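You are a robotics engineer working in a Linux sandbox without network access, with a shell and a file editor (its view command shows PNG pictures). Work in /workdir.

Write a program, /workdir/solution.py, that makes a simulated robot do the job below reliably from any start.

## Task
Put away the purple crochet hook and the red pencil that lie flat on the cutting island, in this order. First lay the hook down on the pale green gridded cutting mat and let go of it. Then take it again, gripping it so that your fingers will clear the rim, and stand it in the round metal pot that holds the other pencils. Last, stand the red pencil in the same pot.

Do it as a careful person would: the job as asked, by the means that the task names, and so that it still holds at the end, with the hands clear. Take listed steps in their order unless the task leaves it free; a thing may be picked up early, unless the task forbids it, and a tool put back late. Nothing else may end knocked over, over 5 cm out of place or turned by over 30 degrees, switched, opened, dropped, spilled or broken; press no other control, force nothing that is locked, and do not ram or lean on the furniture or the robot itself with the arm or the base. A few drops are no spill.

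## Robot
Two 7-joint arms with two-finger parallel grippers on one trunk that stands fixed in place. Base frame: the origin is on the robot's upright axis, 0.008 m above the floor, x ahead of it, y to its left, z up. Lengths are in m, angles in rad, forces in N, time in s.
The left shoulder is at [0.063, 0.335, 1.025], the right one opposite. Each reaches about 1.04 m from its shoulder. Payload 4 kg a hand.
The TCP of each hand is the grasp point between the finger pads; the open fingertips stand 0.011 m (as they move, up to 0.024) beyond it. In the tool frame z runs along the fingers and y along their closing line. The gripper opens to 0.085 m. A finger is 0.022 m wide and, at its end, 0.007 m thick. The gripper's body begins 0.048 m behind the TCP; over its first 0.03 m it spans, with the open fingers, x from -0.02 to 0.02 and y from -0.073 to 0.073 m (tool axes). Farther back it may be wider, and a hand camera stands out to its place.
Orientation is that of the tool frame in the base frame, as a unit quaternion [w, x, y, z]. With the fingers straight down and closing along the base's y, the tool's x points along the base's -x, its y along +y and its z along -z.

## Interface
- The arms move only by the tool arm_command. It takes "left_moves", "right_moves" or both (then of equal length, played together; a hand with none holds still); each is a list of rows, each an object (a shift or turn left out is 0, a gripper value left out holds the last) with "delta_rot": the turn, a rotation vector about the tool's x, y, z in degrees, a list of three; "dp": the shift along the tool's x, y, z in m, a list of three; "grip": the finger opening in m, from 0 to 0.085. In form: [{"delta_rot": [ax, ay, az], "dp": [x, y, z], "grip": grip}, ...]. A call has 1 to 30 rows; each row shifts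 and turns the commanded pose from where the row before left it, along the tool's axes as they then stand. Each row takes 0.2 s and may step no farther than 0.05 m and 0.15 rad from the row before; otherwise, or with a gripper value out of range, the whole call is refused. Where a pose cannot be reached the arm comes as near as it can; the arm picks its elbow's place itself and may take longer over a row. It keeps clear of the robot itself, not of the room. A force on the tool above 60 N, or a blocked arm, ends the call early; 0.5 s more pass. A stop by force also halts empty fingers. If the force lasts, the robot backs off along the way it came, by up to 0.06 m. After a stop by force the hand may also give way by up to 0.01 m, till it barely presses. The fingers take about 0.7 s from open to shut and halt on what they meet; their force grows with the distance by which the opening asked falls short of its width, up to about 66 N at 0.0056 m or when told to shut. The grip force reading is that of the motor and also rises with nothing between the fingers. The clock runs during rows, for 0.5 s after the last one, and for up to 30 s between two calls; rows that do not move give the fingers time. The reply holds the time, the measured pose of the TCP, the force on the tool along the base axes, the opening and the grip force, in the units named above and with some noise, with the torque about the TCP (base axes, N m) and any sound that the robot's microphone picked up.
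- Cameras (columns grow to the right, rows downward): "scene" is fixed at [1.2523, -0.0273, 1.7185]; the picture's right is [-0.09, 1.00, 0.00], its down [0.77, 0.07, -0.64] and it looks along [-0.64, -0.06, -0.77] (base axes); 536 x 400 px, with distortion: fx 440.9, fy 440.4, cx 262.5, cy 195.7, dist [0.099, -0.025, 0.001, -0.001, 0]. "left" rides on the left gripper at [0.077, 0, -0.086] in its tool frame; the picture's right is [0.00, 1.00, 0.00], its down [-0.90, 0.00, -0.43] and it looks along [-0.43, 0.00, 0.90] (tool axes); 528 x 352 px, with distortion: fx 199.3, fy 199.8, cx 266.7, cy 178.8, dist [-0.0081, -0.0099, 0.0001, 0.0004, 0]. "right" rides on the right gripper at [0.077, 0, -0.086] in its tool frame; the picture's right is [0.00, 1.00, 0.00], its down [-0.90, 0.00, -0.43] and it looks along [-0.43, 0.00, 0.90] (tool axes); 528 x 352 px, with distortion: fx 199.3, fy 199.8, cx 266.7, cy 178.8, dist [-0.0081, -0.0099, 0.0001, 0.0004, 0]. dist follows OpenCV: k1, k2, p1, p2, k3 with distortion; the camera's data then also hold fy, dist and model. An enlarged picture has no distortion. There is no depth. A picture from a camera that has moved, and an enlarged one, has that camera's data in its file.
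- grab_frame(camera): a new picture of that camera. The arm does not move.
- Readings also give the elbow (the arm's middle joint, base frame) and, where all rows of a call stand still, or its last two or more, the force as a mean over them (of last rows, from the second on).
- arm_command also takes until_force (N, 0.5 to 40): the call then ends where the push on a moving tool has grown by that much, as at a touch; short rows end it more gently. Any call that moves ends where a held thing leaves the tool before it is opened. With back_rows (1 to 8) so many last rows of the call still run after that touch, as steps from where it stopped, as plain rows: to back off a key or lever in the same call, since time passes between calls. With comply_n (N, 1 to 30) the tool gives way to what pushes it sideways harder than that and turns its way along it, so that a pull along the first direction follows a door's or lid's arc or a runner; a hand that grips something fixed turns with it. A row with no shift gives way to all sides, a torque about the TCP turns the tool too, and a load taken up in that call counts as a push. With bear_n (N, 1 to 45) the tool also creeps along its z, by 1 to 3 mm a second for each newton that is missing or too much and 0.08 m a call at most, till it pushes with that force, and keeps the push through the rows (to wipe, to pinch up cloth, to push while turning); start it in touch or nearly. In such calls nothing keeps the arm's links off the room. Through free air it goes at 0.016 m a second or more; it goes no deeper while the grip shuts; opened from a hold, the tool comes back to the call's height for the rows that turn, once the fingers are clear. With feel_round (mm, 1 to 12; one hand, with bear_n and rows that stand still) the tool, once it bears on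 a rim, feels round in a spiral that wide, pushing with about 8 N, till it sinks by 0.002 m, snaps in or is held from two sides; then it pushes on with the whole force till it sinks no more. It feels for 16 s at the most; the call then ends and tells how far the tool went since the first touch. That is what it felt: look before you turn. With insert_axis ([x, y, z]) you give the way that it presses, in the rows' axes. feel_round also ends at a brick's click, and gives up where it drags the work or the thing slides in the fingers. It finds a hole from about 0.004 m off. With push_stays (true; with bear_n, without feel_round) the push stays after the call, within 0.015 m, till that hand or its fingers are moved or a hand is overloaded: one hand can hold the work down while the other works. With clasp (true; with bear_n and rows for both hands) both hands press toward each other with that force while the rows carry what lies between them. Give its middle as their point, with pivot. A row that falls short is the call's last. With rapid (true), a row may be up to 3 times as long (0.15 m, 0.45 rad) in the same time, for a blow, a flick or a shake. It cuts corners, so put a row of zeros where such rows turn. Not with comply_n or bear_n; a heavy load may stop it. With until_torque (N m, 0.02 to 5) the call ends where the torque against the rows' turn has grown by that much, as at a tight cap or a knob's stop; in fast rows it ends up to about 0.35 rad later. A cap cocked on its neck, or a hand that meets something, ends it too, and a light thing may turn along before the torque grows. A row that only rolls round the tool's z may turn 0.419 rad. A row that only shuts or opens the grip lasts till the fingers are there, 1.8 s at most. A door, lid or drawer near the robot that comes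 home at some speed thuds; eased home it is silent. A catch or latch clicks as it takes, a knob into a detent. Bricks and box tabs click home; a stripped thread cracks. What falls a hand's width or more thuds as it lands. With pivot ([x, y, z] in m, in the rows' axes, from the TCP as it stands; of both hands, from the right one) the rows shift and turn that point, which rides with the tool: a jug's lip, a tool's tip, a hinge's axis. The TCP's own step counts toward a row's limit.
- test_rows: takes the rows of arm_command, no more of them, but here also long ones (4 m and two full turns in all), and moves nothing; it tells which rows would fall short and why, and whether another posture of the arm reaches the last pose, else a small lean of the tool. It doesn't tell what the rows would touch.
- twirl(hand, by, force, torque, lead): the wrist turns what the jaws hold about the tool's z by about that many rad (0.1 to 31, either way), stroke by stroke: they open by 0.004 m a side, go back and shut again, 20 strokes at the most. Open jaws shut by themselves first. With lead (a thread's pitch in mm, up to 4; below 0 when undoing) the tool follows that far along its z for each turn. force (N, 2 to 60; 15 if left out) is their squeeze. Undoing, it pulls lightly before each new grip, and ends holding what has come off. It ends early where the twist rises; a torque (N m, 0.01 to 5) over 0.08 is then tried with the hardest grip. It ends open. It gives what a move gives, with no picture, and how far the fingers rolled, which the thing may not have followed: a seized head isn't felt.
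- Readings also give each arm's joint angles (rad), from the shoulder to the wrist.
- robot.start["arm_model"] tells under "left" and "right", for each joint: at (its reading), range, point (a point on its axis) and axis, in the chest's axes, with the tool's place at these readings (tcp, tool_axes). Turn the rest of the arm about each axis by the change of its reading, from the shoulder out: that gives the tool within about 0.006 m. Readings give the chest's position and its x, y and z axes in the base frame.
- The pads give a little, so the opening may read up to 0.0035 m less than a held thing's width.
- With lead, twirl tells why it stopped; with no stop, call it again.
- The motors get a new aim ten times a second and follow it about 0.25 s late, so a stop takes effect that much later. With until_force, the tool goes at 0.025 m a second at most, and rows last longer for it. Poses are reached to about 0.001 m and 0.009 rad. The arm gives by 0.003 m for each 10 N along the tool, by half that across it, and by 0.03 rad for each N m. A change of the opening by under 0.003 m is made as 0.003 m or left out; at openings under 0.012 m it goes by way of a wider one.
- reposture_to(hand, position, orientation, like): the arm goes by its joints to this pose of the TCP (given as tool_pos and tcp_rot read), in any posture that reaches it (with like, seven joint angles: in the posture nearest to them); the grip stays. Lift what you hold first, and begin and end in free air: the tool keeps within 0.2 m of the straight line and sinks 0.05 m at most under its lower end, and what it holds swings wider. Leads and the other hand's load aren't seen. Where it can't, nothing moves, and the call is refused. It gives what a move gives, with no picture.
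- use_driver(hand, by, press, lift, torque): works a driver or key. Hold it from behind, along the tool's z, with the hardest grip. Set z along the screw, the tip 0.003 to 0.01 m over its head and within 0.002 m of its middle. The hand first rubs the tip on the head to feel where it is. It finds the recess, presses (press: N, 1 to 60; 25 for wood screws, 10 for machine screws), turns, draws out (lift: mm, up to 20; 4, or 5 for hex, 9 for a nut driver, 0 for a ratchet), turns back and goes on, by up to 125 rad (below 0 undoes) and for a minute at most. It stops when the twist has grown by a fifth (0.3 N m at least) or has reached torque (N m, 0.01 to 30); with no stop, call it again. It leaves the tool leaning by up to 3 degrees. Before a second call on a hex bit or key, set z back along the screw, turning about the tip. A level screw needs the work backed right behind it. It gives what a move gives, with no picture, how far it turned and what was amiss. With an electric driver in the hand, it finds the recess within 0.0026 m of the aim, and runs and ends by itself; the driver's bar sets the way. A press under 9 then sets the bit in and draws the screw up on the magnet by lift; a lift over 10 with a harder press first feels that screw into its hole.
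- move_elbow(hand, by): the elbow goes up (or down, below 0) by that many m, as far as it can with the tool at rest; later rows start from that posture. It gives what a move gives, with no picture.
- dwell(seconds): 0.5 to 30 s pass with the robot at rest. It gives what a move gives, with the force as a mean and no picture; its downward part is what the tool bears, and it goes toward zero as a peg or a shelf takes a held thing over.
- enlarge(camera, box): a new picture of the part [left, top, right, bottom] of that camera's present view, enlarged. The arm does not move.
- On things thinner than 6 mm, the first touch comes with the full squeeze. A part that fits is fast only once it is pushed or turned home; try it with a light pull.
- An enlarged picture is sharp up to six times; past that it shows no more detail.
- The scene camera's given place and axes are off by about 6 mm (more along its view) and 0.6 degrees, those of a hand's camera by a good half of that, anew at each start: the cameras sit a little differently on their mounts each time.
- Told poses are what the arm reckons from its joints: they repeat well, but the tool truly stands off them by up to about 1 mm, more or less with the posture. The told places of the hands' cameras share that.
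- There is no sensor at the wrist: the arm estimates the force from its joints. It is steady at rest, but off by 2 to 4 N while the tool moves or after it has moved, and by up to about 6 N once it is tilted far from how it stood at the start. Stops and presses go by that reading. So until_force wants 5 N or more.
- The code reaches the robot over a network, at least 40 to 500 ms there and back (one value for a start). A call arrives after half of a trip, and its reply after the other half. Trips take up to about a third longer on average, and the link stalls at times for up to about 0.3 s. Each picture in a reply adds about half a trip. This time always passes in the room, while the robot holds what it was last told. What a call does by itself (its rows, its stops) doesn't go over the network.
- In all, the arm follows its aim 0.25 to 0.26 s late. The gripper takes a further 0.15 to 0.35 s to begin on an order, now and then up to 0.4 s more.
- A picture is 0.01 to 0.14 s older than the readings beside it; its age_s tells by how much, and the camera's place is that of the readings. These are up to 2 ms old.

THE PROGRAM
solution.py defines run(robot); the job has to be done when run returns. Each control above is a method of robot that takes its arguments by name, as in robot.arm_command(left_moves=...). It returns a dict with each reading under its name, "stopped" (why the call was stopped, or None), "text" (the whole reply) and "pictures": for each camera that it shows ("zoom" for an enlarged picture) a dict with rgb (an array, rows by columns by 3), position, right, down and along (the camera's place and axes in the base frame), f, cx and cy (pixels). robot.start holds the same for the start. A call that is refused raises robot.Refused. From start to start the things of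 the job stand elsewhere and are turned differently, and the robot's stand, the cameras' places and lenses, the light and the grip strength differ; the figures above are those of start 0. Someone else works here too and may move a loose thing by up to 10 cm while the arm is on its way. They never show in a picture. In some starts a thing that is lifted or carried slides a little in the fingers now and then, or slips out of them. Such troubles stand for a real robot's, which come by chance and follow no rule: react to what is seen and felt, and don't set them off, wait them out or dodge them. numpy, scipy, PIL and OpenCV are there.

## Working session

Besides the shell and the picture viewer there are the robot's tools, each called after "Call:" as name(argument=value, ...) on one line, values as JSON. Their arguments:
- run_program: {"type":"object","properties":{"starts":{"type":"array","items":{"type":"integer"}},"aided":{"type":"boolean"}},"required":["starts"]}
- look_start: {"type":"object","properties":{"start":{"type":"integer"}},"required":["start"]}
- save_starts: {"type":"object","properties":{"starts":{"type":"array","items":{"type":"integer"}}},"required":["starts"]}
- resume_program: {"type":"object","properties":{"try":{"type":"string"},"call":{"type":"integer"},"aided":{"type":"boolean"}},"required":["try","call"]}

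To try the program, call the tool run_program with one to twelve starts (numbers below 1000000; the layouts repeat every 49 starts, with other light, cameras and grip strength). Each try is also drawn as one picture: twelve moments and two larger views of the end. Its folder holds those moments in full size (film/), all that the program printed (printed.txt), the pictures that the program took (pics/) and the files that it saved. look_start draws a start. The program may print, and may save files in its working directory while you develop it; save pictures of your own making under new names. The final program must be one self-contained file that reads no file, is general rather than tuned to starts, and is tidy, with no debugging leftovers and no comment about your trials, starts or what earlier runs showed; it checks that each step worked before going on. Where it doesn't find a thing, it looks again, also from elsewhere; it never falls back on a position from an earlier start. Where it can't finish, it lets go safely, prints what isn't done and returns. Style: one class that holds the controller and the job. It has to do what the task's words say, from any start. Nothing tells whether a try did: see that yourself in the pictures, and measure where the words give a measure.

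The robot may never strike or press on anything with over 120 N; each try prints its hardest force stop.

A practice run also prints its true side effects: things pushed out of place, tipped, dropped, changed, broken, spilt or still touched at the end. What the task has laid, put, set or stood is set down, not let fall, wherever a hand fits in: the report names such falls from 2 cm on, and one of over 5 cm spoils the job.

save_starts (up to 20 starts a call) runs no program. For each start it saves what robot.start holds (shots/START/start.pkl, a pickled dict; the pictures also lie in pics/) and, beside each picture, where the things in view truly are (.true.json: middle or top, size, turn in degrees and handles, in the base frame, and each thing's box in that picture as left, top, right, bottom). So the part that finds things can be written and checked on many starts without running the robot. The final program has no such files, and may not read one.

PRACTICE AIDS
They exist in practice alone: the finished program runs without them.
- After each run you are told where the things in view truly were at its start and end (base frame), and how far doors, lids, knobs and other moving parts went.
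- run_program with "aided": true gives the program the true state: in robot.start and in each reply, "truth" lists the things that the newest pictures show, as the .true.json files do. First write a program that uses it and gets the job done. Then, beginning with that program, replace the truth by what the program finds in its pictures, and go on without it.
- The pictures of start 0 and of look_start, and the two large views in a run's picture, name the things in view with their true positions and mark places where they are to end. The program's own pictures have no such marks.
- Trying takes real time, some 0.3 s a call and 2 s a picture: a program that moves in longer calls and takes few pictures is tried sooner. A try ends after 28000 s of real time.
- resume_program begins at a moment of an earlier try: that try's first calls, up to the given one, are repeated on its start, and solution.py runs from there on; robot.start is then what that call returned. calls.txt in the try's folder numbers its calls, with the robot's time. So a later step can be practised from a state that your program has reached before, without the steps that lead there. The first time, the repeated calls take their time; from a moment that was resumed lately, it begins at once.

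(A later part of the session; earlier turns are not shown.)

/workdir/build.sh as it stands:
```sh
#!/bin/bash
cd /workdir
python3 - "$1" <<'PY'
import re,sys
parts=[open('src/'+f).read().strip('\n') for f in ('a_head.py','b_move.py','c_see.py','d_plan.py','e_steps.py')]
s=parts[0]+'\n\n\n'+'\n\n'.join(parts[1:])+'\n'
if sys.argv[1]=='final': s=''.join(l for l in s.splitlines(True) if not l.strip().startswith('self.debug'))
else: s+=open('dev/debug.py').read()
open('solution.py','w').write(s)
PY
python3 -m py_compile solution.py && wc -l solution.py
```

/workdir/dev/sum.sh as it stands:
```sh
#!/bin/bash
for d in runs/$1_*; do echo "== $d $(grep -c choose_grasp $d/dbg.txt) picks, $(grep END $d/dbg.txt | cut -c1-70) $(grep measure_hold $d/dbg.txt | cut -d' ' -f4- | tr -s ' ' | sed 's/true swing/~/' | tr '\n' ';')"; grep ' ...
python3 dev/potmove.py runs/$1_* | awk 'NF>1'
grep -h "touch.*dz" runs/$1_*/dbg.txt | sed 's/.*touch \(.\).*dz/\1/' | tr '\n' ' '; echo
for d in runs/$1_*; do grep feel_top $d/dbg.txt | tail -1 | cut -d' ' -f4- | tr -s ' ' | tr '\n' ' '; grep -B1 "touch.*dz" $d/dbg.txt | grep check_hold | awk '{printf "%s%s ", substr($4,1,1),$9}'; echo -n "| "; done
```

Call:
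run_program(starts=[98,99,100,101,102,103,104,105,106,107,108,109])

```text
start 98: the program ran to its end; ended at 527 s after 239 calls; force stops 0; side effects: island thimble was pushed out of place; picture: runs/030_start98/film.png
truly, at the start (base frame, m): crochet hook middle [0.707, -0.022, 0.927], turned 167.0 degrees; cutting mat top [0.787, -0.277, 0.925], turned -176.0 degrees; pencil pot top [0.69, 0.158, 0.926], turned -176.0 degrees; pencil middle [0.638, 0.094, 0.926], turned -175.0 degrees; thread tangle middle [0.544, -0.152, 0.929], turned -114.0 degrees; marking chalk middle [0.645, -0.228, 0.929], turned -156.0 degrees; pin box middle [0.538, 0.028, 0.934], turned -176.0 degrees; thimble middle [0.636, -0.347, 0.936], turned -176.0 degrees; thread tangle middle [0.565, -0.411, 0.929], turned -112.0 degrees; pencil middle [0.654, 0.165, 1.012], turned -177.0 degrees; pencil middle [0.656, 0.144, 1.009], turned -177.0 degrees; thread catcher middle [0.561, 0.269, 0.793], turned -176.0 degrees; pencil middle [0.696, 0.196, 1.01], turned -176.0 degrees; pencil middle [0.701, 0.12, 1.014], turned -176.0 degrees; pencil pot middle [0.69, 0.158, 0.982], turned -176.0 degrees; near island drawer middle [0.658, -0.174, 0.766], slid to 0.0 (shut 0.0, open 0.312)
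truly, at the end (base frame, m): crochet hook middle [0.675, 0.184, 0.997], turned -150.0 degrees; cutting mat top [0.787, -0.277, 0.925], turned -176.0 degrees; pencil pot top [0.69, 0.158, 0.926], turned -176.0 degrees; pencil middle [0.677, 0.13, 1.004], turned -10.0 degrees; thread tangle middle [0.565, -0.411, 0.929], turned -112.0 degrees
truly, parts that move: near island drawer slides from 0 (shut) to 312 (open) mm: 0 at the start, 0 to 0 on the way, 0 at the end
the hook has turned in the fingers
the right arm has no way to its goal
stopped in row 11 (right hand): the held thing left the tool; the commanded pose is now the measured one
the right arm fell short of its goal

start 99: the program ran to its end; ended at 330 s after 150 calls; force stops 0; side effects: none; picture: runs/030_start99/film.png
truly, at the start (base frame, m): crochet hook middle [0.664, -0.072, 0.93], turned 46.0 degrees; cutting mat top [0.92, -0.045, 0.928], turned -95.0 degrees; pencil middle [0.53, -0.135, 0.929], turned -94.0 degrees; pencil middle [0.462, -0.108, 1.015], turned -96.0 degrees; pencil middle [0.483, -0.109, 1.012], turned -96.0 degrees; pencil middle [0.438, -0.061, 1.013], turned -95.0 degrees; pencil middle [0.514, -0.068, 1.017], turned -95.0 degrees; pencil middle [0.461, -0.039, 1.009], turned -96.0 degrees; pencil middle [0.497, -0.041, 1.021], turned -95.0 degrees; pencil pot middle [0.475, -0.073, 0.985], turned -95.0 degrees; thread catcher middle [0.344, -0.183, 0.796], turned -95.0 degrees; pin box middle [0.579, -0.244, 0.937], turned -95.0 degrees; pattern portfolio middle [0.59, 0.228, 0.969], turned -93.0 degrees; pattern portfolio middle [0.589, 0.219, 0.961], turned -81.0 degrees; pattern portfolio middle [0.586, 0.22, 0.95], turned -92.0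 degrees; pattern portfolio middle [0.591, 0.21, 0.931], turned -89.0 degrees
truly, at the end (base frame, m): crochet hook middle [0.461, -0.092, 1.001], turned 143.0 degrees; cutting mat top [0.92, -0.045, 0.928], turned -95.0 degrees; pencil pot top [0.475, -0.073, 0.929], turned -95.0 degrees; pencil middle [0.455, -0.045, 1.007], turned -6.0 degrees; pencil middle [0.462, -0.108, 1.015], turned -96.0 degrees; pencil middle [0.483, -0.109, 1.012], turned -96.0 degrees; pattern portfolio middle [0.59, 0.228, 0.969], turned -93.0 degrees; thread catcher middle [0.344, -0.183, 0.796], turned -95.0 degrees; pin box middle [0.579, -0.244, 0.937], turned -95.0 degrees; pattern portfolio middle [0.589, 0.219, 0.961], turned -81.0 degrees

start 100: the program ran to its end; ended at 304 s after 156 calls; force stops 0; side effects: none; picture: runs/030_start100/film.png
truly, at the start (base frame, m): crochet hook middle [0.775, -0.017, 0.937], turned 178.0 degrees; cutting mat top [0.774, -0.314, 0.935], turned 176.0 degrees; pencil middle [0.671, 0.073, 0.936], turned 178.0 degrees; pin box middle [0.564, 0.019, 0.944], turned 176.0 degrees; thread tangle middle [0.548, -0.16, 0.939], turned -121.0 degrees; pencil middle [0.695, 0.12, 1.019], turned 176.0 degrees; pencil middle [0.696, 0.142, 1.022], turned 176.0 degrees; thread catcher middle [0.617, 0.256, 0.803], turned 176.0 degrees; pencil middle [0.737, 0.091, 1.024], turned 176.0 degrees; thread tangle middle [0.537, -0.42, 0.939], turned -119.0 degrees; pencil middle [0.742, 0.167, 1.02], turned 176.0 degrees; marking chalk middle [0.638, -0.248, 0.939], turned -164.0 degrees; pencil pot middle [0.731, 0.129, 0.992], turned 176.0 degrees; pencil middle [0.764, 0.109, 1.027], turned 177.0 degrees; thimble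 middle [0.615, -0.364, 0.946], turned 176.0 degrees; pencil middle [0.765, 0.145, 1.016], turned 176.0 degrees
truly, at the end (base frame, m): crochet hook middle [0.718, 0.158, 1.007], turned -148.0 degrees; cutting mat top [0.774, -0.314, 0.935], turned 176.0 degrees; pencil pot top [0.731, 0.129, 0.936], turned 176.0 degrees; pencil middle [0.71, 0.106, 1.014], turned 135.0 degrees; thread tangle middle [0.537, -0.42, 0.939], turned -119.0 degrees; thimble middle [0.615, -0.364, 0.946], turned 176.0 degrees
truly, parts that move: near island drawer slides from 0 (shut) to 312 (open) mm: 0 at the start, 0 to 0 on the way, 0 at the end

start 101: the program ran to its end; ended at 314 s after 190 calls; force stops 0; side effects: none; picture: runs/030_start101/film.png
truly, at the start (base frame, m): crochet hook middle [0.626, -0.045, 0.932], turned 99.0 degrees; cutting mat top [0.87, 0.068, 0.929], turned -86.0 degrees; pencil middle [0.501, -0.087, 0.931], turned -84.0 degrees; pencil middle [0.43, -0.072, 1.017], turned -86.0 degrees; pencil middle [0.451, -0.07, 1.013], turned -86.0 degrees; pattern portfolio middle [0.498, 0.28, 0.971], turned -83.0 degrees; pattern portfolio middle [0.499, 0.272, 0.963], turned -71.0 degrees; pattern portfolio middle [0.496, 0.273, 0.952], turned -82.0 degrees; pencil middle [0.398, -0.03, 1.014], turned -86.0 degrees; pencil middle [0.453, 0.0, 1.022], turned -85.0 degrees; pattern portfolio middle [0.502, 0.263, 0.933], turned -79.0 degrees; pattern portfolio middle [0.507, 0.279, 0.942], turned -71.0 degrees; pencil middle [0.474, -0.024, 1.018], turned -86.0 degrees; pencil middle [0.416, -0.004, 1.01], turned -86.0 degrees; pencil pot middle [0.437, -0.036, 0.987], turned -86.0 degrees; pin box middle [0.569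, -0.186, 0.939], turned -86.0 degrees
truly, at the end (base frame, m): crochet hook middle [0.416, -0.06, 1.003], turned 142.0 degrees; cutting mat top [0.87, 0.068, 0.929], turned -86.0 degrees; pencil pot top [0.437, -0.036, 0.931], turned -86.0 degrees; pencil middle [0.468, -0.041, 1.008], turned 90.0 degrees; pattern portfolio middle [0.498, 0.28, 0.971], turned -83.0 degrees; pattern portfolio middle [0.499, 0.272, 0.963], turned -71.0 degrees; pattern portfolio middle [0.496, 0.273, 0.952], turned -82.0 degrees; pattern portfolio middle [0.507, 0.279, 0.942], turned -71.0 degrees; pattern portfolio middle [0.502, 0.263, 0.933], turned -79.0 degrees; pencil middle [0.43, -0.074, 1.017], turned -76.0 degrees
truly, parts that move: near island drawer slides from 0 (shut) to 312 (open) mm: 0 at the start, 0 to 0 on the way, 0 at the end
stopped in row 4 (left hand): the held thing left the tool; the commanded pose is now the measured one
the hook has slipped out

start 102: the program ran to its end; ended at 288 s after 156 calls; force stops 0; side effects: none; picture: runs/030_start102/film.png
truly, at the start (base frame, m): crochet hook middle [0.661, 0.05, 0.942], turned 90.0 degrees; cutting mat top [0.782, -0.215, 0.94], turned -177.0 degrees; pencil pot top [0.689, 0.221, 0.941], turned -177.0 degrees; pencil middle [0.636, 0.158, 0.941], turned -176.0 degrees; thread tangle middle [0.54, -0.087, 0.944], turned -115.0 degrees; pin box middle [0.535, 0.093, 0.949], turned -177.0 degrees; marking chalk middle [0.64, -0.164, 0.944], turned -157.0 degrees; pencil middle [0.653, 0.229, 1.027], turned -177.0 degrees; pencil middle [0.655, 0.208, 1.024], turned -178.0 degrees; thread catcher middle [0.561, 0.334, 0.808], turned -177.0 degrees; thimble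 middle [0.631, -0.283, 0.951], turned -177.0 degrees; thread tangle middle [0.559, -0.347, 0.944], turned -113.0 degrees; pencil middle [0.695, 0.259, 1.025], turned -177.0 degrees; pencil middle [0.7, 0.183, 1.029], turned -177.0 degrees; pencil pot middle [0.689, 0.221, 0.997], turned -177.0 degrees; pencil middle [0.721, 0.24, 1.021], turned -177.0 degrees
truly, at the end (base frame, m): crochet hook middle [0.673, 0.249, 1.013], turned -146.0 degrees; cutting mat top [0.782, -0.215, 0.94], turned -177.0 degrees; pencil pot top [0.689, 0.221, 0.941], turned -177.0 degrees; pencil middle [0.675, 0.194, 1.018], turned 146.0 degrees; thread tangle middle [0.559, -0.347, 0.944], turned -113.0 degrees
truly, parts that move: near island drawer slides from 0 (shut) to 312 (open) mm: 0 at the start, 0 to 0 on the way, 0 at the end

start 103: the program ran to its end; ended at 272 s after 144 calls; force stops 0; side effects: none; picture: runs/030_start103/film.png
truly, at the start (base frame, m): crochet hook middle [0.607, 0.002, 0.944], turned 70.0 degrees; cutting mat top [0.906, 0.0, 0.941], turned -95.0 degrees; pencil middle [0.516, -0.092, 0.942], turned -94.0 degrees; pencil middle [0.447, 0.004, 1.022], turned -95.0 degrees; pencil middle [0.483, 0.002, 1.034], turned -95.0 degrees; pattern portfolio middle [0.575, 0.271, 0.983], turned -93.0 degrees; pattern portfolio middle [0.574, 0.262, 0.975], turned -81.0 degrees; pencil middle [0.424, -0.018, 1.026], turned -95.0 degrees; pattern portfolio middle [0.572, 0.264, 0.964], turned -91.0 degrees; pencil middle [0.448, -0.065, 1.029], turned -95.0 degrees; pattern portfolio middle [0.576, 0.253, 0.945], turned -88.0 degrees; pencil middle [0.5, -0.025, 1.03], turned -95.0 degrees; pattern portfolio middle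 [0.583, 0.268, 0.954], turned -80.0 degrees; pencil middle [0.47, -0.066, 1.025], turned -96.0 degrees; pencil pot middle [0.461, -0.03, 0.999], turned -95.0 degrees; thread catcher middle [0.331, -0.141, 0.81], turned -95.0 degrees
truly, at the end (base frame, m): crochet hook middle [0.487, -0.046, 1.014], turned -119.0 degrees; cutting mat top [0.906, 0.0, 0.941], turned -95.0 degrees; pencil pot top [0.461, -0.03, 0.943], turned -95.0 degrees; pencil middle [0.437, -0.051, 1.021], turned 127.0 degrees; pattern portfolio middle [0.575, 0.271, 0.983], turned -93.0 degrees; pattern portfolio middle [0.574, 0.262, 0.975], turned -81.0 degrees; pattern portfolio middle [0.572, 0.264, 0.964], turned -91.0 degrees; pattern portfolio middle [0.583, 0.268, 0.954], turned -80.0 degrees; pattern portfolio middle [0.576, 0.253, 0.945], turned -88.0 degrees; pencil middle [0.448, -0.065, 1.029], turned -96.0 degrees
truly, parts that move: near island drawer slides from 0 (shut) to 312 (open) mm: 0 at the start, 0 to 0 on the way, 0 at the end

start 104: the program ran to its end; ended at 287 s after 148 calls; force stops 0; side effects: none; picture: runs/030_start104/film.png
truly, at the start (base frame, m): crochet hook middle [0.615, -0.093, 0.939], turned 85.0 degrees; cutting mat top [0.903, 0.038, 0.936], turned -96.0 degrees; pencil middle [0.513, -0.051, 0.937], turned -94.0 degrees; pencil middle [0.481, 0.044, 1.029], turned -95.0 degrees; pencil middle [0.444, 0.046, 1.017], turned -96.0 degrees; pencil middle [0.422, 0.023, 1.021], turned -96.0 degrees; pencil middle [0.498, 0.016, 1.025], turned -96.0 degrees; pencil pot middle [0.459, 0.011, 0.993], turned -96.0 degrees; pencil middle [0.445, -0.024, 1.023], turned -96.0 degrees; pencil middle [0.467,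 -0.025, 1.02], turned -96.0 degrees; pattern portfolio middle [0.573, 0.303, 0.969], turned -81.0 degrees; pattern portfolio middle [0.575, 0.312, 0.977], turned -93.0 degrees; pattern portfolio middle [0.571, 0.304, 0.958], turned -92.0 degrees; pattern portfolio middle [0.575, 0.294, 0.939], turned -89.0 degrees; pattern portfolio middle [0.583, 0.309, 0.948], turned -81.0 degrees; thread catcher middle [0.328, -0.098, 0.804], turned -96.0 degrees
truly, at the end (base frame, m): crochet hook middle [0.487, -0.001, 1.008], turned -114.0 degrees; cutting mat top [0.904, 0.038, 0.936], turned -96.0 degrees; pencil pot top [0.459, 0.011, 0.937], turned -96.0 degrees; pencil middle [0.427, 0.007, 1.015], turned -137.0 degrees; pattern portfolio middle [0.575, 0.312, 0.977], turned -93.0 degrees; pattern portfolio middle [0.573, 0.303, 0.969], turned -81.0 degrees; pattern portfolio middle [0.571, 0.304, 0.958], turned -92.0 degrees; pattern portfolio middle [0.583, 0.309, 0.948], turned -81.0 degrees; pattern portfolio middle [0.575, 0.294, 0.939], turned -89.0 degrees
truly, parts that move: near island drawer slides from 0 (shut) to 312 (open) mm: 0 at the start, 0 to 0 on the way, 0 at the end

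start 105: the program ran to its end; ended at 280 s after 168 calls; force stops 0; side effects: none; picture: runs/030_start105/film.png
truly, at the start (base frame, m): crochet hook middle [0.602, 0.028, 0.945], turned -2.0 degrees; cutting mat top [0.893, 0.068, 0.942], turned -92.0 degrees; pencil middle [0.51, -0.047, 0.943], turned -92.0 degrees; pencil middle [0.469, 0.078, 1.031], turned -6.0 degrees; pencil middle [0.441, 0.061, 1.035], turned -6.0 degrees; pencil middle [0.461, 0.002, 1.027], turned -6.0 degrees; pin box middle [0.567, -0.154, 0.952], turned -92.0 degrees; pencil middle [0.438, 0.025, 1.023], turned -6.0 degrees; pencil middle [0.509, 0.047, 1.026], turned -7.0 degrees; pencil middle [0.508, 0.025, 1.03], turned -6.0 degrees; thread catcher middle [0.328, -0.109, 0.81], turned -92.0 degrees; pencil pot middle [0.473, 0.039, 0.999], turned -6.0 degrees; pattern portfolio middle [0.546, 0.318, 0.983], turned -89.0 degrees; pattern portfolio middle [0.545, 0.309, 0.975], turned -77.0 degrees; pattern portfolio middle [0.543, 0.31, 0.964], turned -88.0 degrees; pattern portfolio middle [0.548, 0.3, 0.945], turned -85.0 degrees
truly, at the end (base frame, m): crochet hook middle [0.48, 0.026, 1.016], turned -161.0 degrees; cutting mat top [0.893, 0.067, 0.942], turned -92.0 degrees; pencil pot top [0.473, 0.04, 0.943], turned -6.0 degrees; pencil middle [0.487, 0.069, 1.021], turned 159.0 degrees; pattern portfolio middle [0.546, 0.318, 0.983], turned -89.0 degrees; pattern portfolio middle [0.545, 0.309, 0.975], turned -77.0 degrees; pattern portfolio middle [0.543, 0.31, 0.964], turned -88.0 degrees; pattern portfolio middle [0.555, 0.315, 0.954], turned -77.0 degrees; pattern portfolio middle [0.548, 0.3, 0.945], turned -85.0 degrees;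 pencil middle [0.468, 0.079, 1.031], turned -6.0 degrees; pencil middle [0.44, 0.062, 1.035], turned -6.0 degrees
truly, parts that move: near island drawer slides from 0 (shut) to 312 (open) mm: 0 at the start, 0 to 0 on the way, 0 at the end
the hook is not where it was expected

start 106: the program ran to its end; ended at 320 s after 171 calls; force stops 0; side effects: none; picture: runs/030_start106/film.png
truly, at the start (base frame, m): crochet hook middle [0.686, 0.008, 0.93], turned -33.0 degrees; cutting mat top [0.904, 0.083, 0.927], turned -85.0 degrees; pencil middle [0.537, -0.079, 0.929], turned -83.0 degrees; pencil middle [0.466, -0.065, 1.015], turned -85.0 degrees; pencil middle [0.487, -0.062, 1.011], turned -85.0 degrees; pencil middle [0.434, -0.023, 1.012], turned -85.0 degrees; pencil middle [0.51, -0.016, 1.016], turned -85.0 degrees; pencil pot middle [0.472, -0.028, 0.985], turned -85.0 degrees; pencil middle [0.451, 0.003, 1.009], turned -85.0 degrees; pencil middle [0.487, 0.008, 1.02], turned -84.0 degrees; thread catcher middle [0.364, -0.161, 0.796], turned -85.0 degrees; pin box middle [0.607, -0.176, 0.937], turned -85.0 degrees; pattern portfolio middle [0.529, 0.289, 0.969], turned -82.0 degrees; pattern portfolio middle [0.529, 0.28, 0.961], turned -70.0 degrees; pattern portfolio middle [0.526, 0.281, 0.95], turned -81.0 degrees; pattern portfolio middle [0.533, 0.272, 0.931], turned -78.0 degrees
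truly, at the end (base frame, m): crochet hook middle [0.503, -0.035, 1.0], turned -97.0 degrees; cutting mat top [0.904, 0.083, 0.927], turned -85.0 degrees; pencil pot top [0.472, -0.028, 0.929], turned -85.0 degrees; pencil middle [0.455, -0.055, 1.007], turned -78.0 degrees; pattern portfolio middle [0.529, 0.289, 0.969], turned -82.0 degrees; pattern portfolio middle [0.529, 0.28, 0.961], turned -70.0 degrees; pattern portfolio middle [0.526, 0.281, 0.95], turned -81.0 degrees; pattern portfolio middle [0.537, 0.288, 0.94], turned -70.0 degrees; pattern portfolio middle [0.533, 0.272, 0.931], turned -78.0 degrees
stopped in row 15 (right hand): the held thing left the tool; the commanded pose is now the measured one

start 107: the program ran to its end; ended at 377 s after 180 calls; force stops 0; side effects: none; picture: runs/030_start107/film.png
truly, at the start (base frame, m): crochet hook middle [0.774, 0.06, 0.942], turned -177.0 degrees; cutting mat top [0.804, -0.215, 0.939], turned -175.0 degrees; pencil middle [0.645, 0.153, 0.94], turned -174.0 degrees; pin box middle [0.547, 0.084, 0.949], turned -175.0 degrees; pencil middle [0.66, 0.224, 1.026], turned -175.0 degrees; thread catcher middle [0.565, 0.326, 0.807], turned -175.0 degrees; pencil middle [0.663, 0.203, 1.023], turned -176.0 degrees; thread tangle middle [0.557, -0.096, 0.944], turned -113.0 degrees; pencil middle [0.701, 0.256, 1.024], turned -175.0 degrees; pencil middle [0.708, 0.18, 1.028], turned -175.0 degrees; pencil pot middle [0.696, 0.217, 0.996], turned -175.0 degrees; pencil middle [0.728, 0.238, 1.02], turned -175.0 degrees; pencil middle [0.732, 0.202, 1.032], turned -175.0 degrees; marking chalk middle [0.66, -0.169, 0.943], turned -155.0 degrees; thread tangle middle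 [0.585, -0.354, 0.944], turned -111.0 degrees; thimble middle [0.654, -0.288, 0.95], turned -175.0 degrees
truly, at the end (base frame, m): crochet hook middle [0.677, 0.239, 1.011], turned -139.0 degrees; cutting mat top [0.803, -0.215, 0.939], turned -175.0 degrees; pencil pot top [0.696, 0.217, 0.94], turned -175.0 degrees; pencil middle [0.715, 0.193, 1.018], turned 41.0 degrees; thread tangle middle [0.585, -0.354, 0.944], turned -111.0 degrees
truly, parts that move: near island drawer slides from 0 (shut) to 312 (open) mm: 0 at the start, 0 to 0 on the way, 0 at the end
the hook is not where it was expected

start 108: the program ran to its end; ended at 283 s after 152 calls; force stops 0; side effects: none; picture: runs/030_start108/film.png
truly, at the start (base frame, m): crochet hook middle [0.61, 0.017, 0.928], turned 91.0 degrees; cutting mat top [0.794, -0.174, 0.925], turned -174.0 degrees; pencil pot top [0.697, 0.29, 0.927], turned -166.0 degrees; pencil middle [0.628, 0.19, 0.927], turned -174.0 degrees; thread tangle middle [0.545, -0.061, 0.93], turned -111.0 degrees; pin box middle [0.53, 0.119, 0.953], turned 6.0 degrees; marking chalk middle [0.649, -0.132, 0.93], turned -154.0 degrees; thimble middle [0.646, -0.251, 0.937], turned -174.0 degrees; pencil middle [0.661, 0.291, 1.013], turned -166.0 degrees; pencil middle [0.667, 0.27, 1.009], turned -166.0 degrees; thread tangle middle [0.578, -0.319, 0.93], turned -109.0 degrees; thread catcher middle [0.542, 0.361, 0.794], turned -174.0 degrees; pencil middle [0.716, 0.255, 1.014], turned -166.0 degrees; pencil middle [0.696, 0.329, 1.01], turned -166.0 degrees; pencil pot middle [0.697, 0.29, 0.983], turned -166.0 degrees; pencil middle [0.736, 0.281, 1.018], turned -165.0 degrees
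truly, at the end (base frame, m): crochet hook middle [0.705, 0.309, 0.994], turned 8.0 degrees; cutting mat top [0.794, -0.174, 0.925], turned -174.0 degrees; pencil pot top [0.697, 0.292, 0.927], turned -165.0 degrees; pencil middle [0.699, 0.259, 1.005], turned -1.0 degrees; thread tangle middle [0.578, -0.319, 0.93], turned -109.0 degrees; pencil middle [0.661, 0.292, 1.013], turned -165.0 degrees; thread catcher middle [0.542, 0.361, 0.794], turned -174.0 degrees
truly, parts that move: near island drawer slides from 0 (shut) to 312 (open) mm: 0 at the start, 0 to 0 on the way, 0 at the end

start 109: the program ran to its end; ended at 393 s after 228 calls; force stops 0; side effects: pencil was pushed out of place; pencil was dropped, not set down; picture: runs/030_start109/film.png
truly, at the start (base frame, m): crochet hook middle [0.72, -0.149, 0.932], turned 4.0 degrees; cutting mat top [0.927, 0.028, 0.929], turned -88.0 degrees; pencil middle [0.544, -0.12, 0.93], turned -91.0 degrees; pencil middle [0.47, -0.027, 1.01], turned -93.0 degrees; pencil middle [0.449, -0.051, 1.014], turned -93.0 degrees; pencil middle [0.507, -0.028, 1.022], turned -93.0 degrees; pencil middle [0.525, -0.055, 1.018], turned -93.0 degrees; pencil middle [0.475, -0.097, 1.016], turned -93.0 degrees; pencil pot middle [0.486, -0.062, 0.986], turned -93.0 degrees; pencil middle [0.496, -0.097, 1.013], turned -94.0 degrees; pattern portfolio middle [0.588, 0.245, 0.97], turned -90.0 degrees; pattern portfolio middle [0.587, 0.236, 0.962], turned -78.0 degrees; pattern portfolio middle [0.584, 0.237, 0.951], turned -89.0 degrees; pattern portfolio middle [0.589, 0.227, 0.932], turned -86.0 degrees; pattern portfolio middle [0.596, 0.242, 0.941], turned -78.0 degrees; thread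 catcher middle [0.361, -0.177, 0.797], turned -93.0 degrees
truly, at the end (base frame, m): crochet hook middle [0.476, -0.083, 1.003], turned 152.0 degrees; cutting mat top [0.927, 0.028, 0.929], turned -88.0 degrees; pencil pot top [0.485, -0.059, 0.93], turned -93.0 degrees; pencil middle [0.487, -0.027, 1.008], turned 79.0 degrees; pattern portfolio middle [0.588, 0.245, 0.97], turned -90.0 degrees; pencil middle [0.472, -0.094, 1.017], turned -91.0 degrees; pattern portfolio middle [0.587, 0.236, 0.962], turned -78.0 degrees; pattern portfolio middle [0.584, 0.237, 0.951], turned -89.0 degrees; pencil middle [0.494, -0.095, 1.013], turned -93.0 degrees
truly, parts that move: near island drawer slides from 0 (shut) to 312 (open) mm: 0 at the start, 0 to 0 on the way, 0 at the end
stopped in row 3 (left hand): the held thing left the tool; the commanded pose is now the measured one
stopped in row 3 (left hand): the held thing left the tool; the commanded pose is now the measured one
the hook has turned in the fingers
something keeps the pencil from the floor of the pot
```

View /workdir/runs/030_start98/film.png

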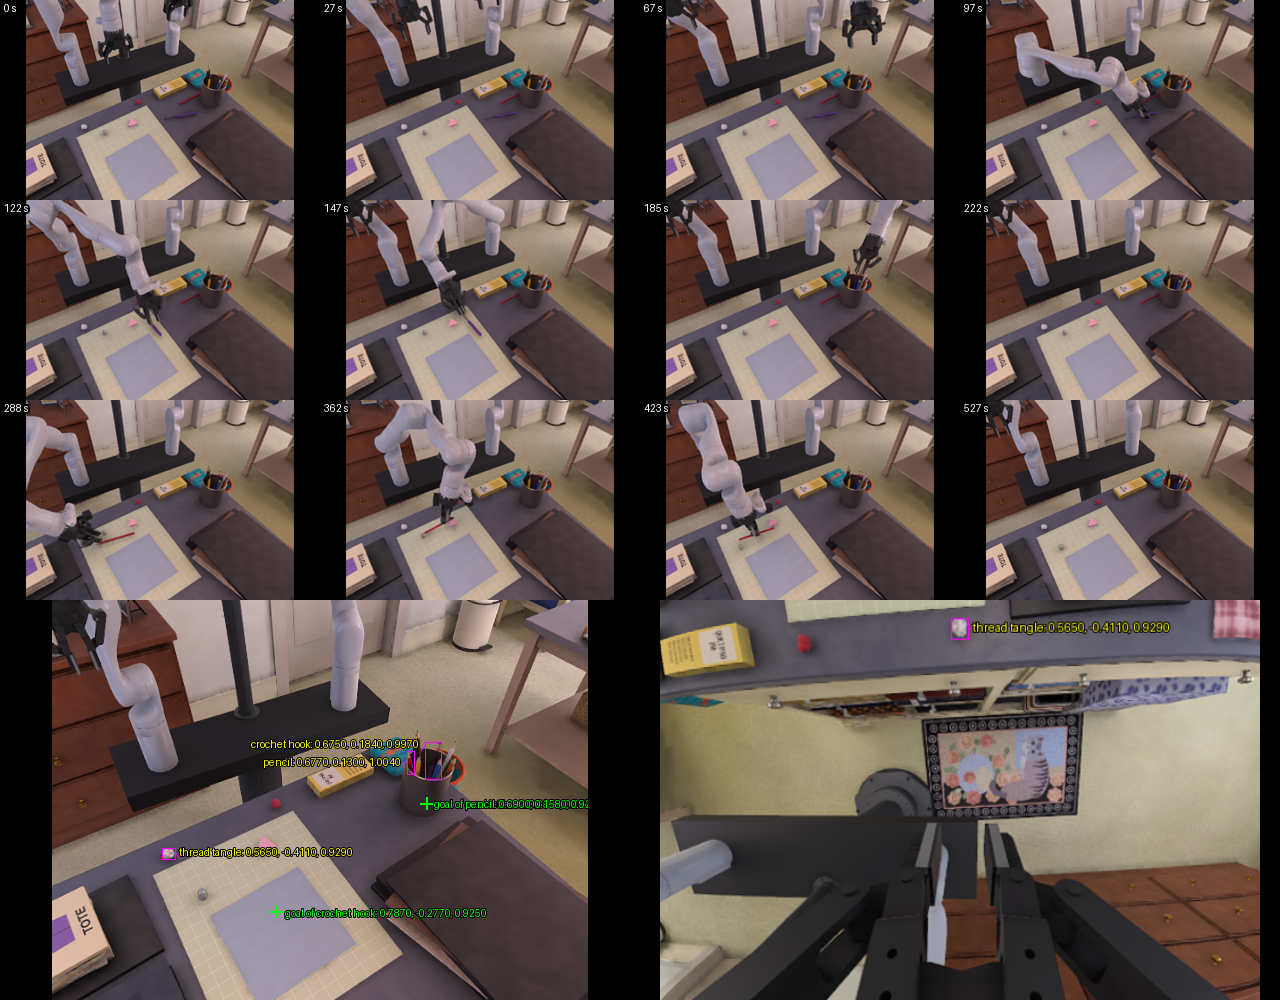

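View /workdir/runs/030_start109/film.png

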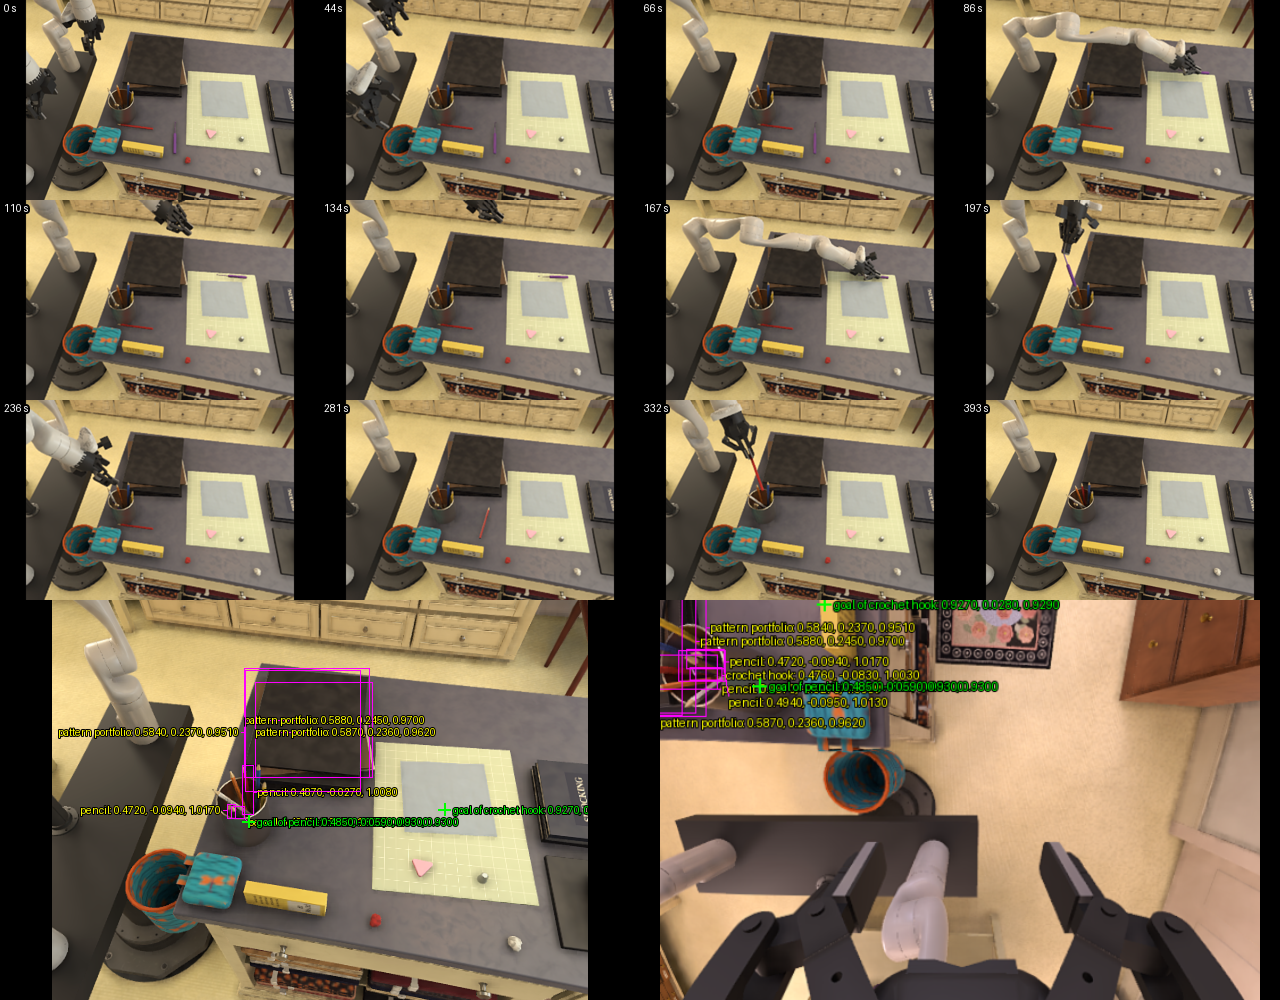

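```bash
cd /workdir && cp solution.py final_v1.py && ./build.sh
```

```text
1367 solution.py
```

Call:
run_program(starts=[98,109,108,105], aided=true)

```text
start 98: the program ran to its end; ended at 481 s after 217 calls; force stops 0; side effects: none; picture: runs/031_start98/film.png
truly, at the start (base frame, m): crochet hook middle [0.707, -0.022, 0.927], turned 167.0 degrees; cutting mat top [0.787, -0.277, 0.925], turned -176.0 degrees; pencil pot top [0.69, 0.158, 0.926], turned -176.0 degrees; pencil middle [0.638, 0.094, 0.926], turned -175.0 degrees; thread tangle middle [0.544, -0.152, 0.929], turned -114.0 degrees; marking chalk middle [0.645, -0.228, 0.929], turned -156.0 degrees; pin box middle [0.538, 0.028, 0.934], turned -176.0 degrees; thimble middle [0.636, -0.347, 0.936], turned -176.0 degrees; thread tangle middle [0.565, -0.411, 0.929], turned -112.0 degrees; pencil middle [0.654, 0.165, 1.012], turned -177.0 degrees; pencil middle [0.656, 0.144, 1.009], turned -177.0 degrees; thread catcher middle [0.561, 0.269, 0.793], turned -176.0 degrees; pencil middle [0.696, 0.196, 1.01], turned -176.0 degrees; pencil middle [0.701, 0.12, 1.014], turned -176.0 degrees; pencil pot middle [0.69, 0.158, 0.982], turned -176.0 degrees; near island drawer middle [0.658, -0.174, 0.766], slid to 0.0 (shut 0.0, open 0.312)
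truly, at the end (base frame, m): crochet hook middle [0.674, 0.184, 0.998], turned -150.0 degrees; cutting mat top [0.787, -0.277, 0.925], turned -176.0 degrees; pencil pot top [0.69, 0.158, 0.926], turned -176.0 degrees; pencil middle [0.674, 0.13, 1.004], turned -151.0 degrees; thread tangle middle [0.565, -0.411, 0.929], turned -112.0 degrees
truly, parts that move: near island drawer slides from 0 (shut) to 312 (open) mm: 0 at the start, 0 to 0 on the way, 0 at the end

start 109: the program ran to its end; ended at 356 s after 186 calls; force stops 0; side effects: pencil was pushed out of place; picture: runs/031_start109/film.png
truly, at the start (base frame, m): crochet hook middle [0.72, -0.149, 0.932], turned 4.0 degrees; cutting mat top [0.927, 0.028, 0.929], turned -88.0 degrees; pencil middle [0.544, -0.12, 0.93], turned -91.0 degrees; pencil middle [0.47, -0.027, 1.01], turned -93.0 degrees; pencil middle [0.449, -0.051, 1.014], turned -93.0 degrees; pencil middle [0.507, -0.028, 1.022], turned -93.0 degrees; pencil middle [0.525, -0.055, 1.018], turned -93.0 degrees; pencil middle [0.475, -0.097, 1.016], turned -93.0 degrees; pencil pot middle [0.486, -0.062, 0.986], turned -93.0 degrees; pencil middle [0.496, -0.097, 1.013], turned -94.0 degrees; pattern portfolio middle [0.588, 0.245, 0.97], turned -90.0 degrees; pattern portfolio middle [0.587, 0.236, 0.962], turned -78.0 degrees; pattern portfolio middle [0.584, 0.237, 0.951], turned -89.0 degrees; pattern portfolio middle [0.589, 0.227, 0.932], turned -86.0 degrees; pattern portfolio middle [0.596, 0.242, 0.941], turned -78.0 degrees; thread catcher middle [0.361, -0.177, 0.797], turned -93.0 degrees
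truly, at the end (base frame, m): crochet hook middle [0.47, -0.076, 1.003], turned 141.0 degrees; cutting mat top [0.927, 0.028, 0.929], turned -88.0 degrees; pencil pot top [0.483, -0.057, 0.93], turned -93.0 degrees; pencil middle [0.492, -0.026, 1.008], turned 103.0 degrees; pattern portfolio middle [0.588, 0.245, 0.97], turned -90.0 degrees; pencil middle [0.471, -0.092, 1.017], turned -93.0 degrees; pattern portfolio middle [0.587, 0.236, 0.962], turned -78.0 degrees; pattern portfolio middle [0.584, 0.237, 0.951], turned -89.0 degrees; pencil middle [0.492, -0.092, 1.013], turned -94.0 degrees; thread catcher middle [0.361, -0.177, 0.797], turned -93.0 degrees
truly, parts that move: near island drawer slides from 0 (shut) to 312 (open) mm: 0 at the start, 0 to 0 on the way, 0 at the end

start 108: the program ran to its end; ended at 287 s after 153 calls; force stops 0; side effects: none; picture: runs/031_start108/film.png
truly, at the start (base frame, m): crochet hook middle [0.61, 0.017, 0.928], turned 91.0 degrees; cutting mat top [0.794, -0.174, 0.925], turned -174.0 degrees; pencil pot top [0.697, 0.29, 0.927], turned -166.0 degrees; pencil middle [0.628, 0.19, 0.927], turned -174.0 degrees; thread tangle middle [0.545, -0.061, 0.93], turned -111.0 degrees; pin box middle [0.53, 0.119, 0.953], turned 6.0 degrees; marking chalk middle [0.649, -0.132, 0.93], turned -154.0 degrees; thimble middle [0.646, -0.251, 0.937], turned -174.0 degrees; pencil middle [0.661, 0.291, 1.013], turned -166.0 degrees; pencil middle [0.667, 0.27, 1.009], turned -166.0 degrees; thread tangle middle [0.578, -0.319, 0.93], turned -109.0 degrees; thread catcher middle [0.542, 0.361, 0.794], turned -174.0 degrees; pencil middle [0.716, 0.255, 1.014], turned -166.0 degrees; pencil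 middle [0.696, 0.329, 1.01], turned -166.0 degrees; pencil pot middle [0.697, 0.29, 0.983], turned -166.0 degrees; pencil middle [0.736, 0.281, 1.018], turned -165.0 degrees
truly, at the end (base frame, m): crochet hook middle [0.709, 0.319, 0.998], turned -34.0 degrees; cutting mat top [0.794, -0.174, 0.925], turned -174.0 degrees; pencil pot top [0.697, 0.29, 0.927], turned -166.0 degrees; pencil middle [0.695, 0.259, 1.004], turned -1.0 degrees; thread tangle middle [0.578, -0.319, 0.93], turned -109.0 degrees; pencil middle [0.661, 0.291, 1.013], turned -166.0 degrees; thread catcher middle [0.542, 0.361, 0.794], turned -174.0 degrees
truly, parts that move: near island drawer slides from 0 (shut) to 312 (open) mm: 0 at the start, 0 to 0 on the way, 0 at the end

start 105: the program ran to its end; ended at 282 s after 166 calls; force stops 0; side effects: none; picture: runs/031_start105/film.png
truly, at the start (base frame, m): crochet hook middle [0.602, 0.028, 0.945], turned -2.0 degrees; cutting mat top [0.893, 0.068, 0.942], turned -92.0 degrees; pencil middle [0.51, -0.047, 0.943], turned -92.0 degrees; pencil middle [0.469, 0.078, 1.031], turned -6.0 degrees; pencil middle [0.441, 0.061, 1.035], turned -6.0 degrees; pencil middle [0.461, 0.002, 1.027], turned -6.0 degrees; pin box middle [0.567, -0.154, 0.952], turned -92.0 degrees; pencil middle [0.438, 0.025, 1.023], turned -6.0 degrees; pencil middle [0.509, 0.047, 1.026], turned -7.0 degrees; pencil middle [0.508, 0.025, 1.03], turned -6.0 degrees; thread catcher middle [0.328, -0.109, 0.81], turned -92.0 degrees; pencil pot middle [0.473, 0.039, 0.999], turned -6.0 degrees; pattern portfolio middle [0.546, 0.318, 0.983], turned -89.0 degrees; pattern portfolio middle [0.545, 0.309, 0.975], turned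 -77.0 degrees; pattern portfolio middle [0.543, 0.31, 0.964], turned -88.0 degrees; pattern portfolio middle [0.548, 0.3, 0.945], turned -85.0 degrees
truly, at the end (base frame, m): crochet hook middle [0.484, 0.01, 1.015], turned 110.0 degrees; cutting mat top [0.894, 0.067, 0.942], turned -92.0 degrees; pencil pot top [0.473, 0.039, 0.943], turned -6.0 degrees; pencil middle [0.487, 0.069, 1.021], turned 132.0 degrees; pattern portfolio middle [0.546, 0.318, 0.983], turned -89.0 degrees; pattern portfolio middle [0.545, 0.309, 0.975], turned -77.0 degrees; pattern portfolio middle [0.543, 0.31, 0.964], turned -88.0 degrees; pattern portfolio middle [0.555, 0.315, 0.954], turned -77.0 degrees; pattern portfolio middle [0.548, 0.3, 0.945], turned -85.0 degrees; pencil middle [0.469, 0.078, 1.031], turned -6.0 degrees; pencil middle [0.441, 0.061, 1.035], turned -6.0 degrees
truly, parts that move: near island drawer slides from 0 (shut) to 312 (open) mm: 0 at the start, 0 to 0 on the way, 0 at the end
```

```bash
cd /workdir && dev/sum.sh 031; echo; python3 dev/skid.py runs/031_*; sed -n '/FINAL hook/,$p' runs/031_start109/dbg.txt | grep -v "fabric" | cut -c1-200; cat dev/potmove.py
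```

```text
== runs/031_start105 5 picks, END 282.1 166 standing {'pencil', 'hook'} cpu 49.738344029 hook True [-1.15 0.49] ~ 0.1;pencil True [-0. 0.44] ~ 2.0;
[61 100] !! /pick: stopped in row 4 (left hand): the held thing left the tool
   FINAL hook [ 11. -29.  16.] span 0.144 90    FINAL pencil [14. 30. 22.] span 0.156 17 
== runs/031_start108 4 picks, END 287.1 153 standing {'pencil', 'hook'} cpu 45.422608326 hook True [-0. 0.49] ~ 0.4;pencil True [-0.46 0.49] ~ -0.3;
   FINAL hook [12. 29. 15.] span 0.143 74    FINAL pencil [ -2. -31.  21.] span 0.154 18 
== runs/031_start109 5 picks, END 356.4 186 standing {'hook', 'pencil'} cpu 63.042262 hook True [-1.15 0.47] ~ -1.2;pencil True [0.23 0.5 ] ~ 0.5;pencil True [0.69 0.5 ] ~ 0.6;
[114 222] MOVED red [0.674, -0.084, 0.93] 173.0 -> [0.597, -0.083, 0.93] 162.0 90 /pick/travel
[115 222] MOVED red [0.597, -0.083, 0.93] 162.0 -> [0.589, -0.083, 0.93] 161.0 90 /pick/confirm
[115 222] !! /pick/confirm: the pencil is not where it was expected None
[147 288] !! /stand: stopped in row 8 (left hand): the force on the tool changed by as much as was asked
[169 328] MOVED white [0.47, -0.027, 1.01] -96.0 -> [0.468, -0.023, 1.01] -107.0 9 /stand
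[169 328] MOVED pencil pot [0.485, -0.061, 0.986] -93.0 -> [0.483, -0.057, 0.986] -93.0 0 /stand
   FINAL hook [-13. -19.  17.] span 0.145 78    FINAL pencil [ 9. 31. 22.] span 0.157 16 
== runs/031_start98 6 picks, END 481.2 217 standing {'pencil', 'hook'} cpu 52.624143846 hook True [-0.23 0.46] ~ 0.4;pencil False [26.81 0.5 ] ~ 28.2;pencil True [10.54 0.46] ~ 9.3;pencil True [10.31 0.45] ~ 9.1;
[68 153] !! /pick: stopped in row 4 (left hand): the held thing left the tool
[148 333] untangle reposture [-0.098, -0.187, 0.232, 1.351, -0.251, 1.115, 0.351]
[165 373] !! /stand/lay/travel: stopped in row 29 (right hand): the held thing left the tool
[194 428] !! /stand: the pencil has turned in the fingers 
   FINAL hook [-16.  26.  16.] span 0.143 106    FINAL pencil [-16. -28.  22.] span 0.158 16 
runs/031_start109 146 /stand pot [-1.  1.  0.] 0 0 | 146 /stand pen [-1. -5.  0.] | 146 /stand pen [-2.  1.  0.] | 168 /stand/touch pen [ 10. -27.  -3.] | 169 /stand pot [-2.  4.  0.] 0 0 | 169 /stand pen [0. 3. 0.] | 169 /stand pen [ 0. 18. -8.]
T 1.1 F -3.4 T 1.0 T -0.9 T -0.7 F -1.5 T 1.0 F -2.4 
[ 0.1 0.3 1.1 -0.1 0.4] h1.5 p4.6 | [-1.3 -0.3 -0.8 -0.2] h2.2 p1.1 | [0.2 0.3 0.1 0.2] h1.9 p2.1 | [ 0.1 -0.7 -0.7 -0.3 0.1 -0.1] h0.3 p3.4 | 
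031_start105 c H(9,-17)r19 f-0 t92 s147 > H(9,-17)r19 f3 t92 s146 > (11,-29)r31 f-0 t90 s144
031_start105 p H(11,19)r22 f1 t10 s159 > (14,30)r33 f-0 t17 s156
031_start108 c H(-1,23)r23 f0 t81 s146 > H(0,22)r22 f2 t81 s146 > H(-1,23)r23 f2 t81 s147 > (12,29)r31 f0 t74 s143
031_start108 p H(-3,-20)r20 f0 t9 s159 > H(-3,-21)r21 f0 t9 s159 > H(-3,-20)r20 f0 t9 s159 > (-2,-31)r31 f0 t18 s154
031_start109 c H(-11,-17)r20 f0 t79 s146 > H(-11,-17)r20 f2 t79 s146 > (-14,-19)r24 f0 t77 s145
031_start109 p H(-1,21)r21 f0 t9 s160 > (7,35)r36 f0 t16 s157
031_start98 c H(-10,16)r19 f0 t99 s146 > H(-10,16)r19 f2 t99 s146 > (-16,26)r31 f0 t106 s143
031_start98 p H(-12,-20)r23 f0 t9 s159 > (-16,-28)r32 f-1 t16 s158
   FINAL hook [-14. -19.  17.] span 0.145 77
[89 166] choose_grasp pencil right reach 0.040 turn 180 pitch -12 roll 0 [ 0.  24.8]
[94 179] confirm pencil [ 0.6254 -0.1226  0.9302  3.1179  0.    ] [0.99 0.08] err al -1.4 ac 0.7 z 0.2 an -0.4
[96 183] touch True [ 0.583 -0.121  0.952 -0.024 -0.208  0.001] F[1.3, -0.9, 0.7] over -1.1
[96 183] feel_top [0.2 0.3 0.1]
[101 193] check_hold pencil w0.0077 centre err al 1.9 ac 0.5 y -0.5
[103 198] touch True [ 0.672 -0.122  0.952 -1.692 -0.219 -0.004] F[1.1, -0.3, 1.9] over -0.4
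[108 202] confirm pencil [ 0.6652 -0.1643  0.9302  1.4622  0.    ] [1.   1.13] err al -0.8 ac 0.0 z 0.2 an 0.8
[108 202] choose_grasp pencil left reach 0.141 turn 180 pitch 40 roll 0 [ 2.4 13.6]
[114 222] MOVED red [0.674, -0.084, 0.93] 173.0 -> [0.597, -0.083, 0.93] 162.0 90 /pick/travel
[115 222] MOVED red [0.597, -0.083, 0.93] 162.0 -> [0.589, -0.083, 0.93] 161.0 90 /pick/confirm
[115 222] !! /pick/confirm: the pencil is not where it was expected None
the pencil is not where it was expected
[128 240] find_rod pencil [ 0.5657 -0.1598  0.9302  1.2435  0.    ] [4.   4.   0.97 1.31] err al -0.2 ac -2.6 z 0.2 an 0.2
[128 240] choose_grasp pencil left reach 0.141 turn 180 pitch 30 roll 0 [ 0.2 17.2]
[134 256] confirm pencil [ 0.5624 -0.1619  0.9302  1.2482  0.    ] [0.98 1.19] err al -3.2 ac 0.2 z 0.2 an 0.5
[136 260] touch True [ 0.608 -0.025  0.953 -1.896  0.523 -0.003] F[2.4, 0.4, 1.4] over -0.9
[136 260] feel_top [0.2 0.3 0.1 0.2]
[143 273] find_pot [ 0.486  -0.073   0.9262] [0.53 0.21] [  0.  -11.    0.2]
[144 273] measure_hold pencil True [0.23 0.5 ] true swing 0.5
[144 273] check_hold pencil w0.0080 centre err al 2.1 ac -0.5 y 0.6
[147 288] !! /stand: stopped in row 8 (left hand): the force on the tool changed by as much as was asked; the commanded pose now lies on the row's line, as far along as the tool got (np.float64(0.2291
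stopped in row 8 (left hand): the force on the tool changed by as much as was asked; the commanded pose now lies on the row's line, as far along as the tool got
[148 288] find_pot [ 0.485  -0.073   0.9262] [0.52 0.21] [  0.  -12.    0.2]
[160 305] find_pot [ 0.486  -0.06    0.9262] [0.46 0.26] [1.  1.  0.2]
[160 305] find_standing hook 0.77
[160 305] find_pencils 4
   FINAL hook [-14. -20.  17.] span 0.145 77
[164 314] find_pot [ 0.485  -0.073   0.9262] [0.51 0.21] [  0.  -12.    0.2]
[165 314] measure_hold pencil True [0.69 0.5 ] true swing 0.6
[165 314] check_hold pencil w0.0080 centre err al 2.1 ac -0.6 y 0.5
[168 327] touch False [ 0.464 -0.046  1.072 -2.444 -0.973 -0.136] F[-1.9, 2.0, 3.8] dz -1.5
[169 328] MOVED white [0.47, -0.027, 1.01] -96.0 -> [0.468, -0.023, 1.01] -107.0 9 /stand
[169 328] MOVED pencil pot [0.485, -0.061, 0.986] -93.0 -> [0.483, -0.057, 0.986] -93.0 0 /stand
[171 334] find_pot [ 0.483  -0.069   0.9262] [0.51 0.17] [  0.  -12.    0.2]
[184 352] find_pot [ 0.485  -0.058   0.9262] [0.51 0.22] [ 2.  -1.   0.2]
[184 352] find_standing hook 0.98
[184 352] find_standing pencil 0.91
[184 352] find_pencils 7
   FINAL hook [-13. -19.  17.] span 0.145 78
   FINAL pencil [ 9. 31. 22.] span 0.157 16
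END 356.4 186 standing {'hook', 'pencil'} cpu 63.042262
import pickle,sys,os,numpy as np
np.set_printoptions(precision=0,suppress=True,linewidth=200)
for d in sys.argv[1:]:
    if not os.path.exists(d+'/log.pkl'): continue
    try: start,log,keep=pickle.load(open(d+'/log.pkl','rb'))
    except Exception: continue
    ref=None; out=[]; pens=None
    for i,(n,k,r,tag) in enumerate(log,1):
        T=r.get('truth',[])
        for t in T:
            if t['name']=='pencil pot' and 'centre' in t:
                c=np.array(t['centre'])*1000
                if ref is None: ref=(c,t['yaw'])
                if np.linalg.norm(c-ref[0])>1.3 or abs(t['yaw']-ref[1])>1.5 or t['tilt']>0: out.append('%d %s pot %s %d %d'%(i,tag[-14:],c-ref[0],t['yaw']-ref[1],t['tilt'])); ref=(c,t['yaw'])
        if ref is None: continue
        P=[(t['size'][2],np.array(t['centre'])*1000) for t in T if t['name']=='pencil' and 'centre' in t and t['size'][2]>0.161]
        if pens is None and len(P)==5: pens=P
        elif pens:
            for s,c in P:
                k=min(range(5),key=lambda k:np.linalg.norm(pens[k][1]-c)+1e5*abs(pens[k][0]-s))
                if np.linalg.norm(pens[k][1]-c)>2.1: out.append('%d %s pen %s'%(i,tag[-14:],c-pens[k][1])); pens[k]=(s,c)
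    print(d,' | '.join(out[:7]))
```

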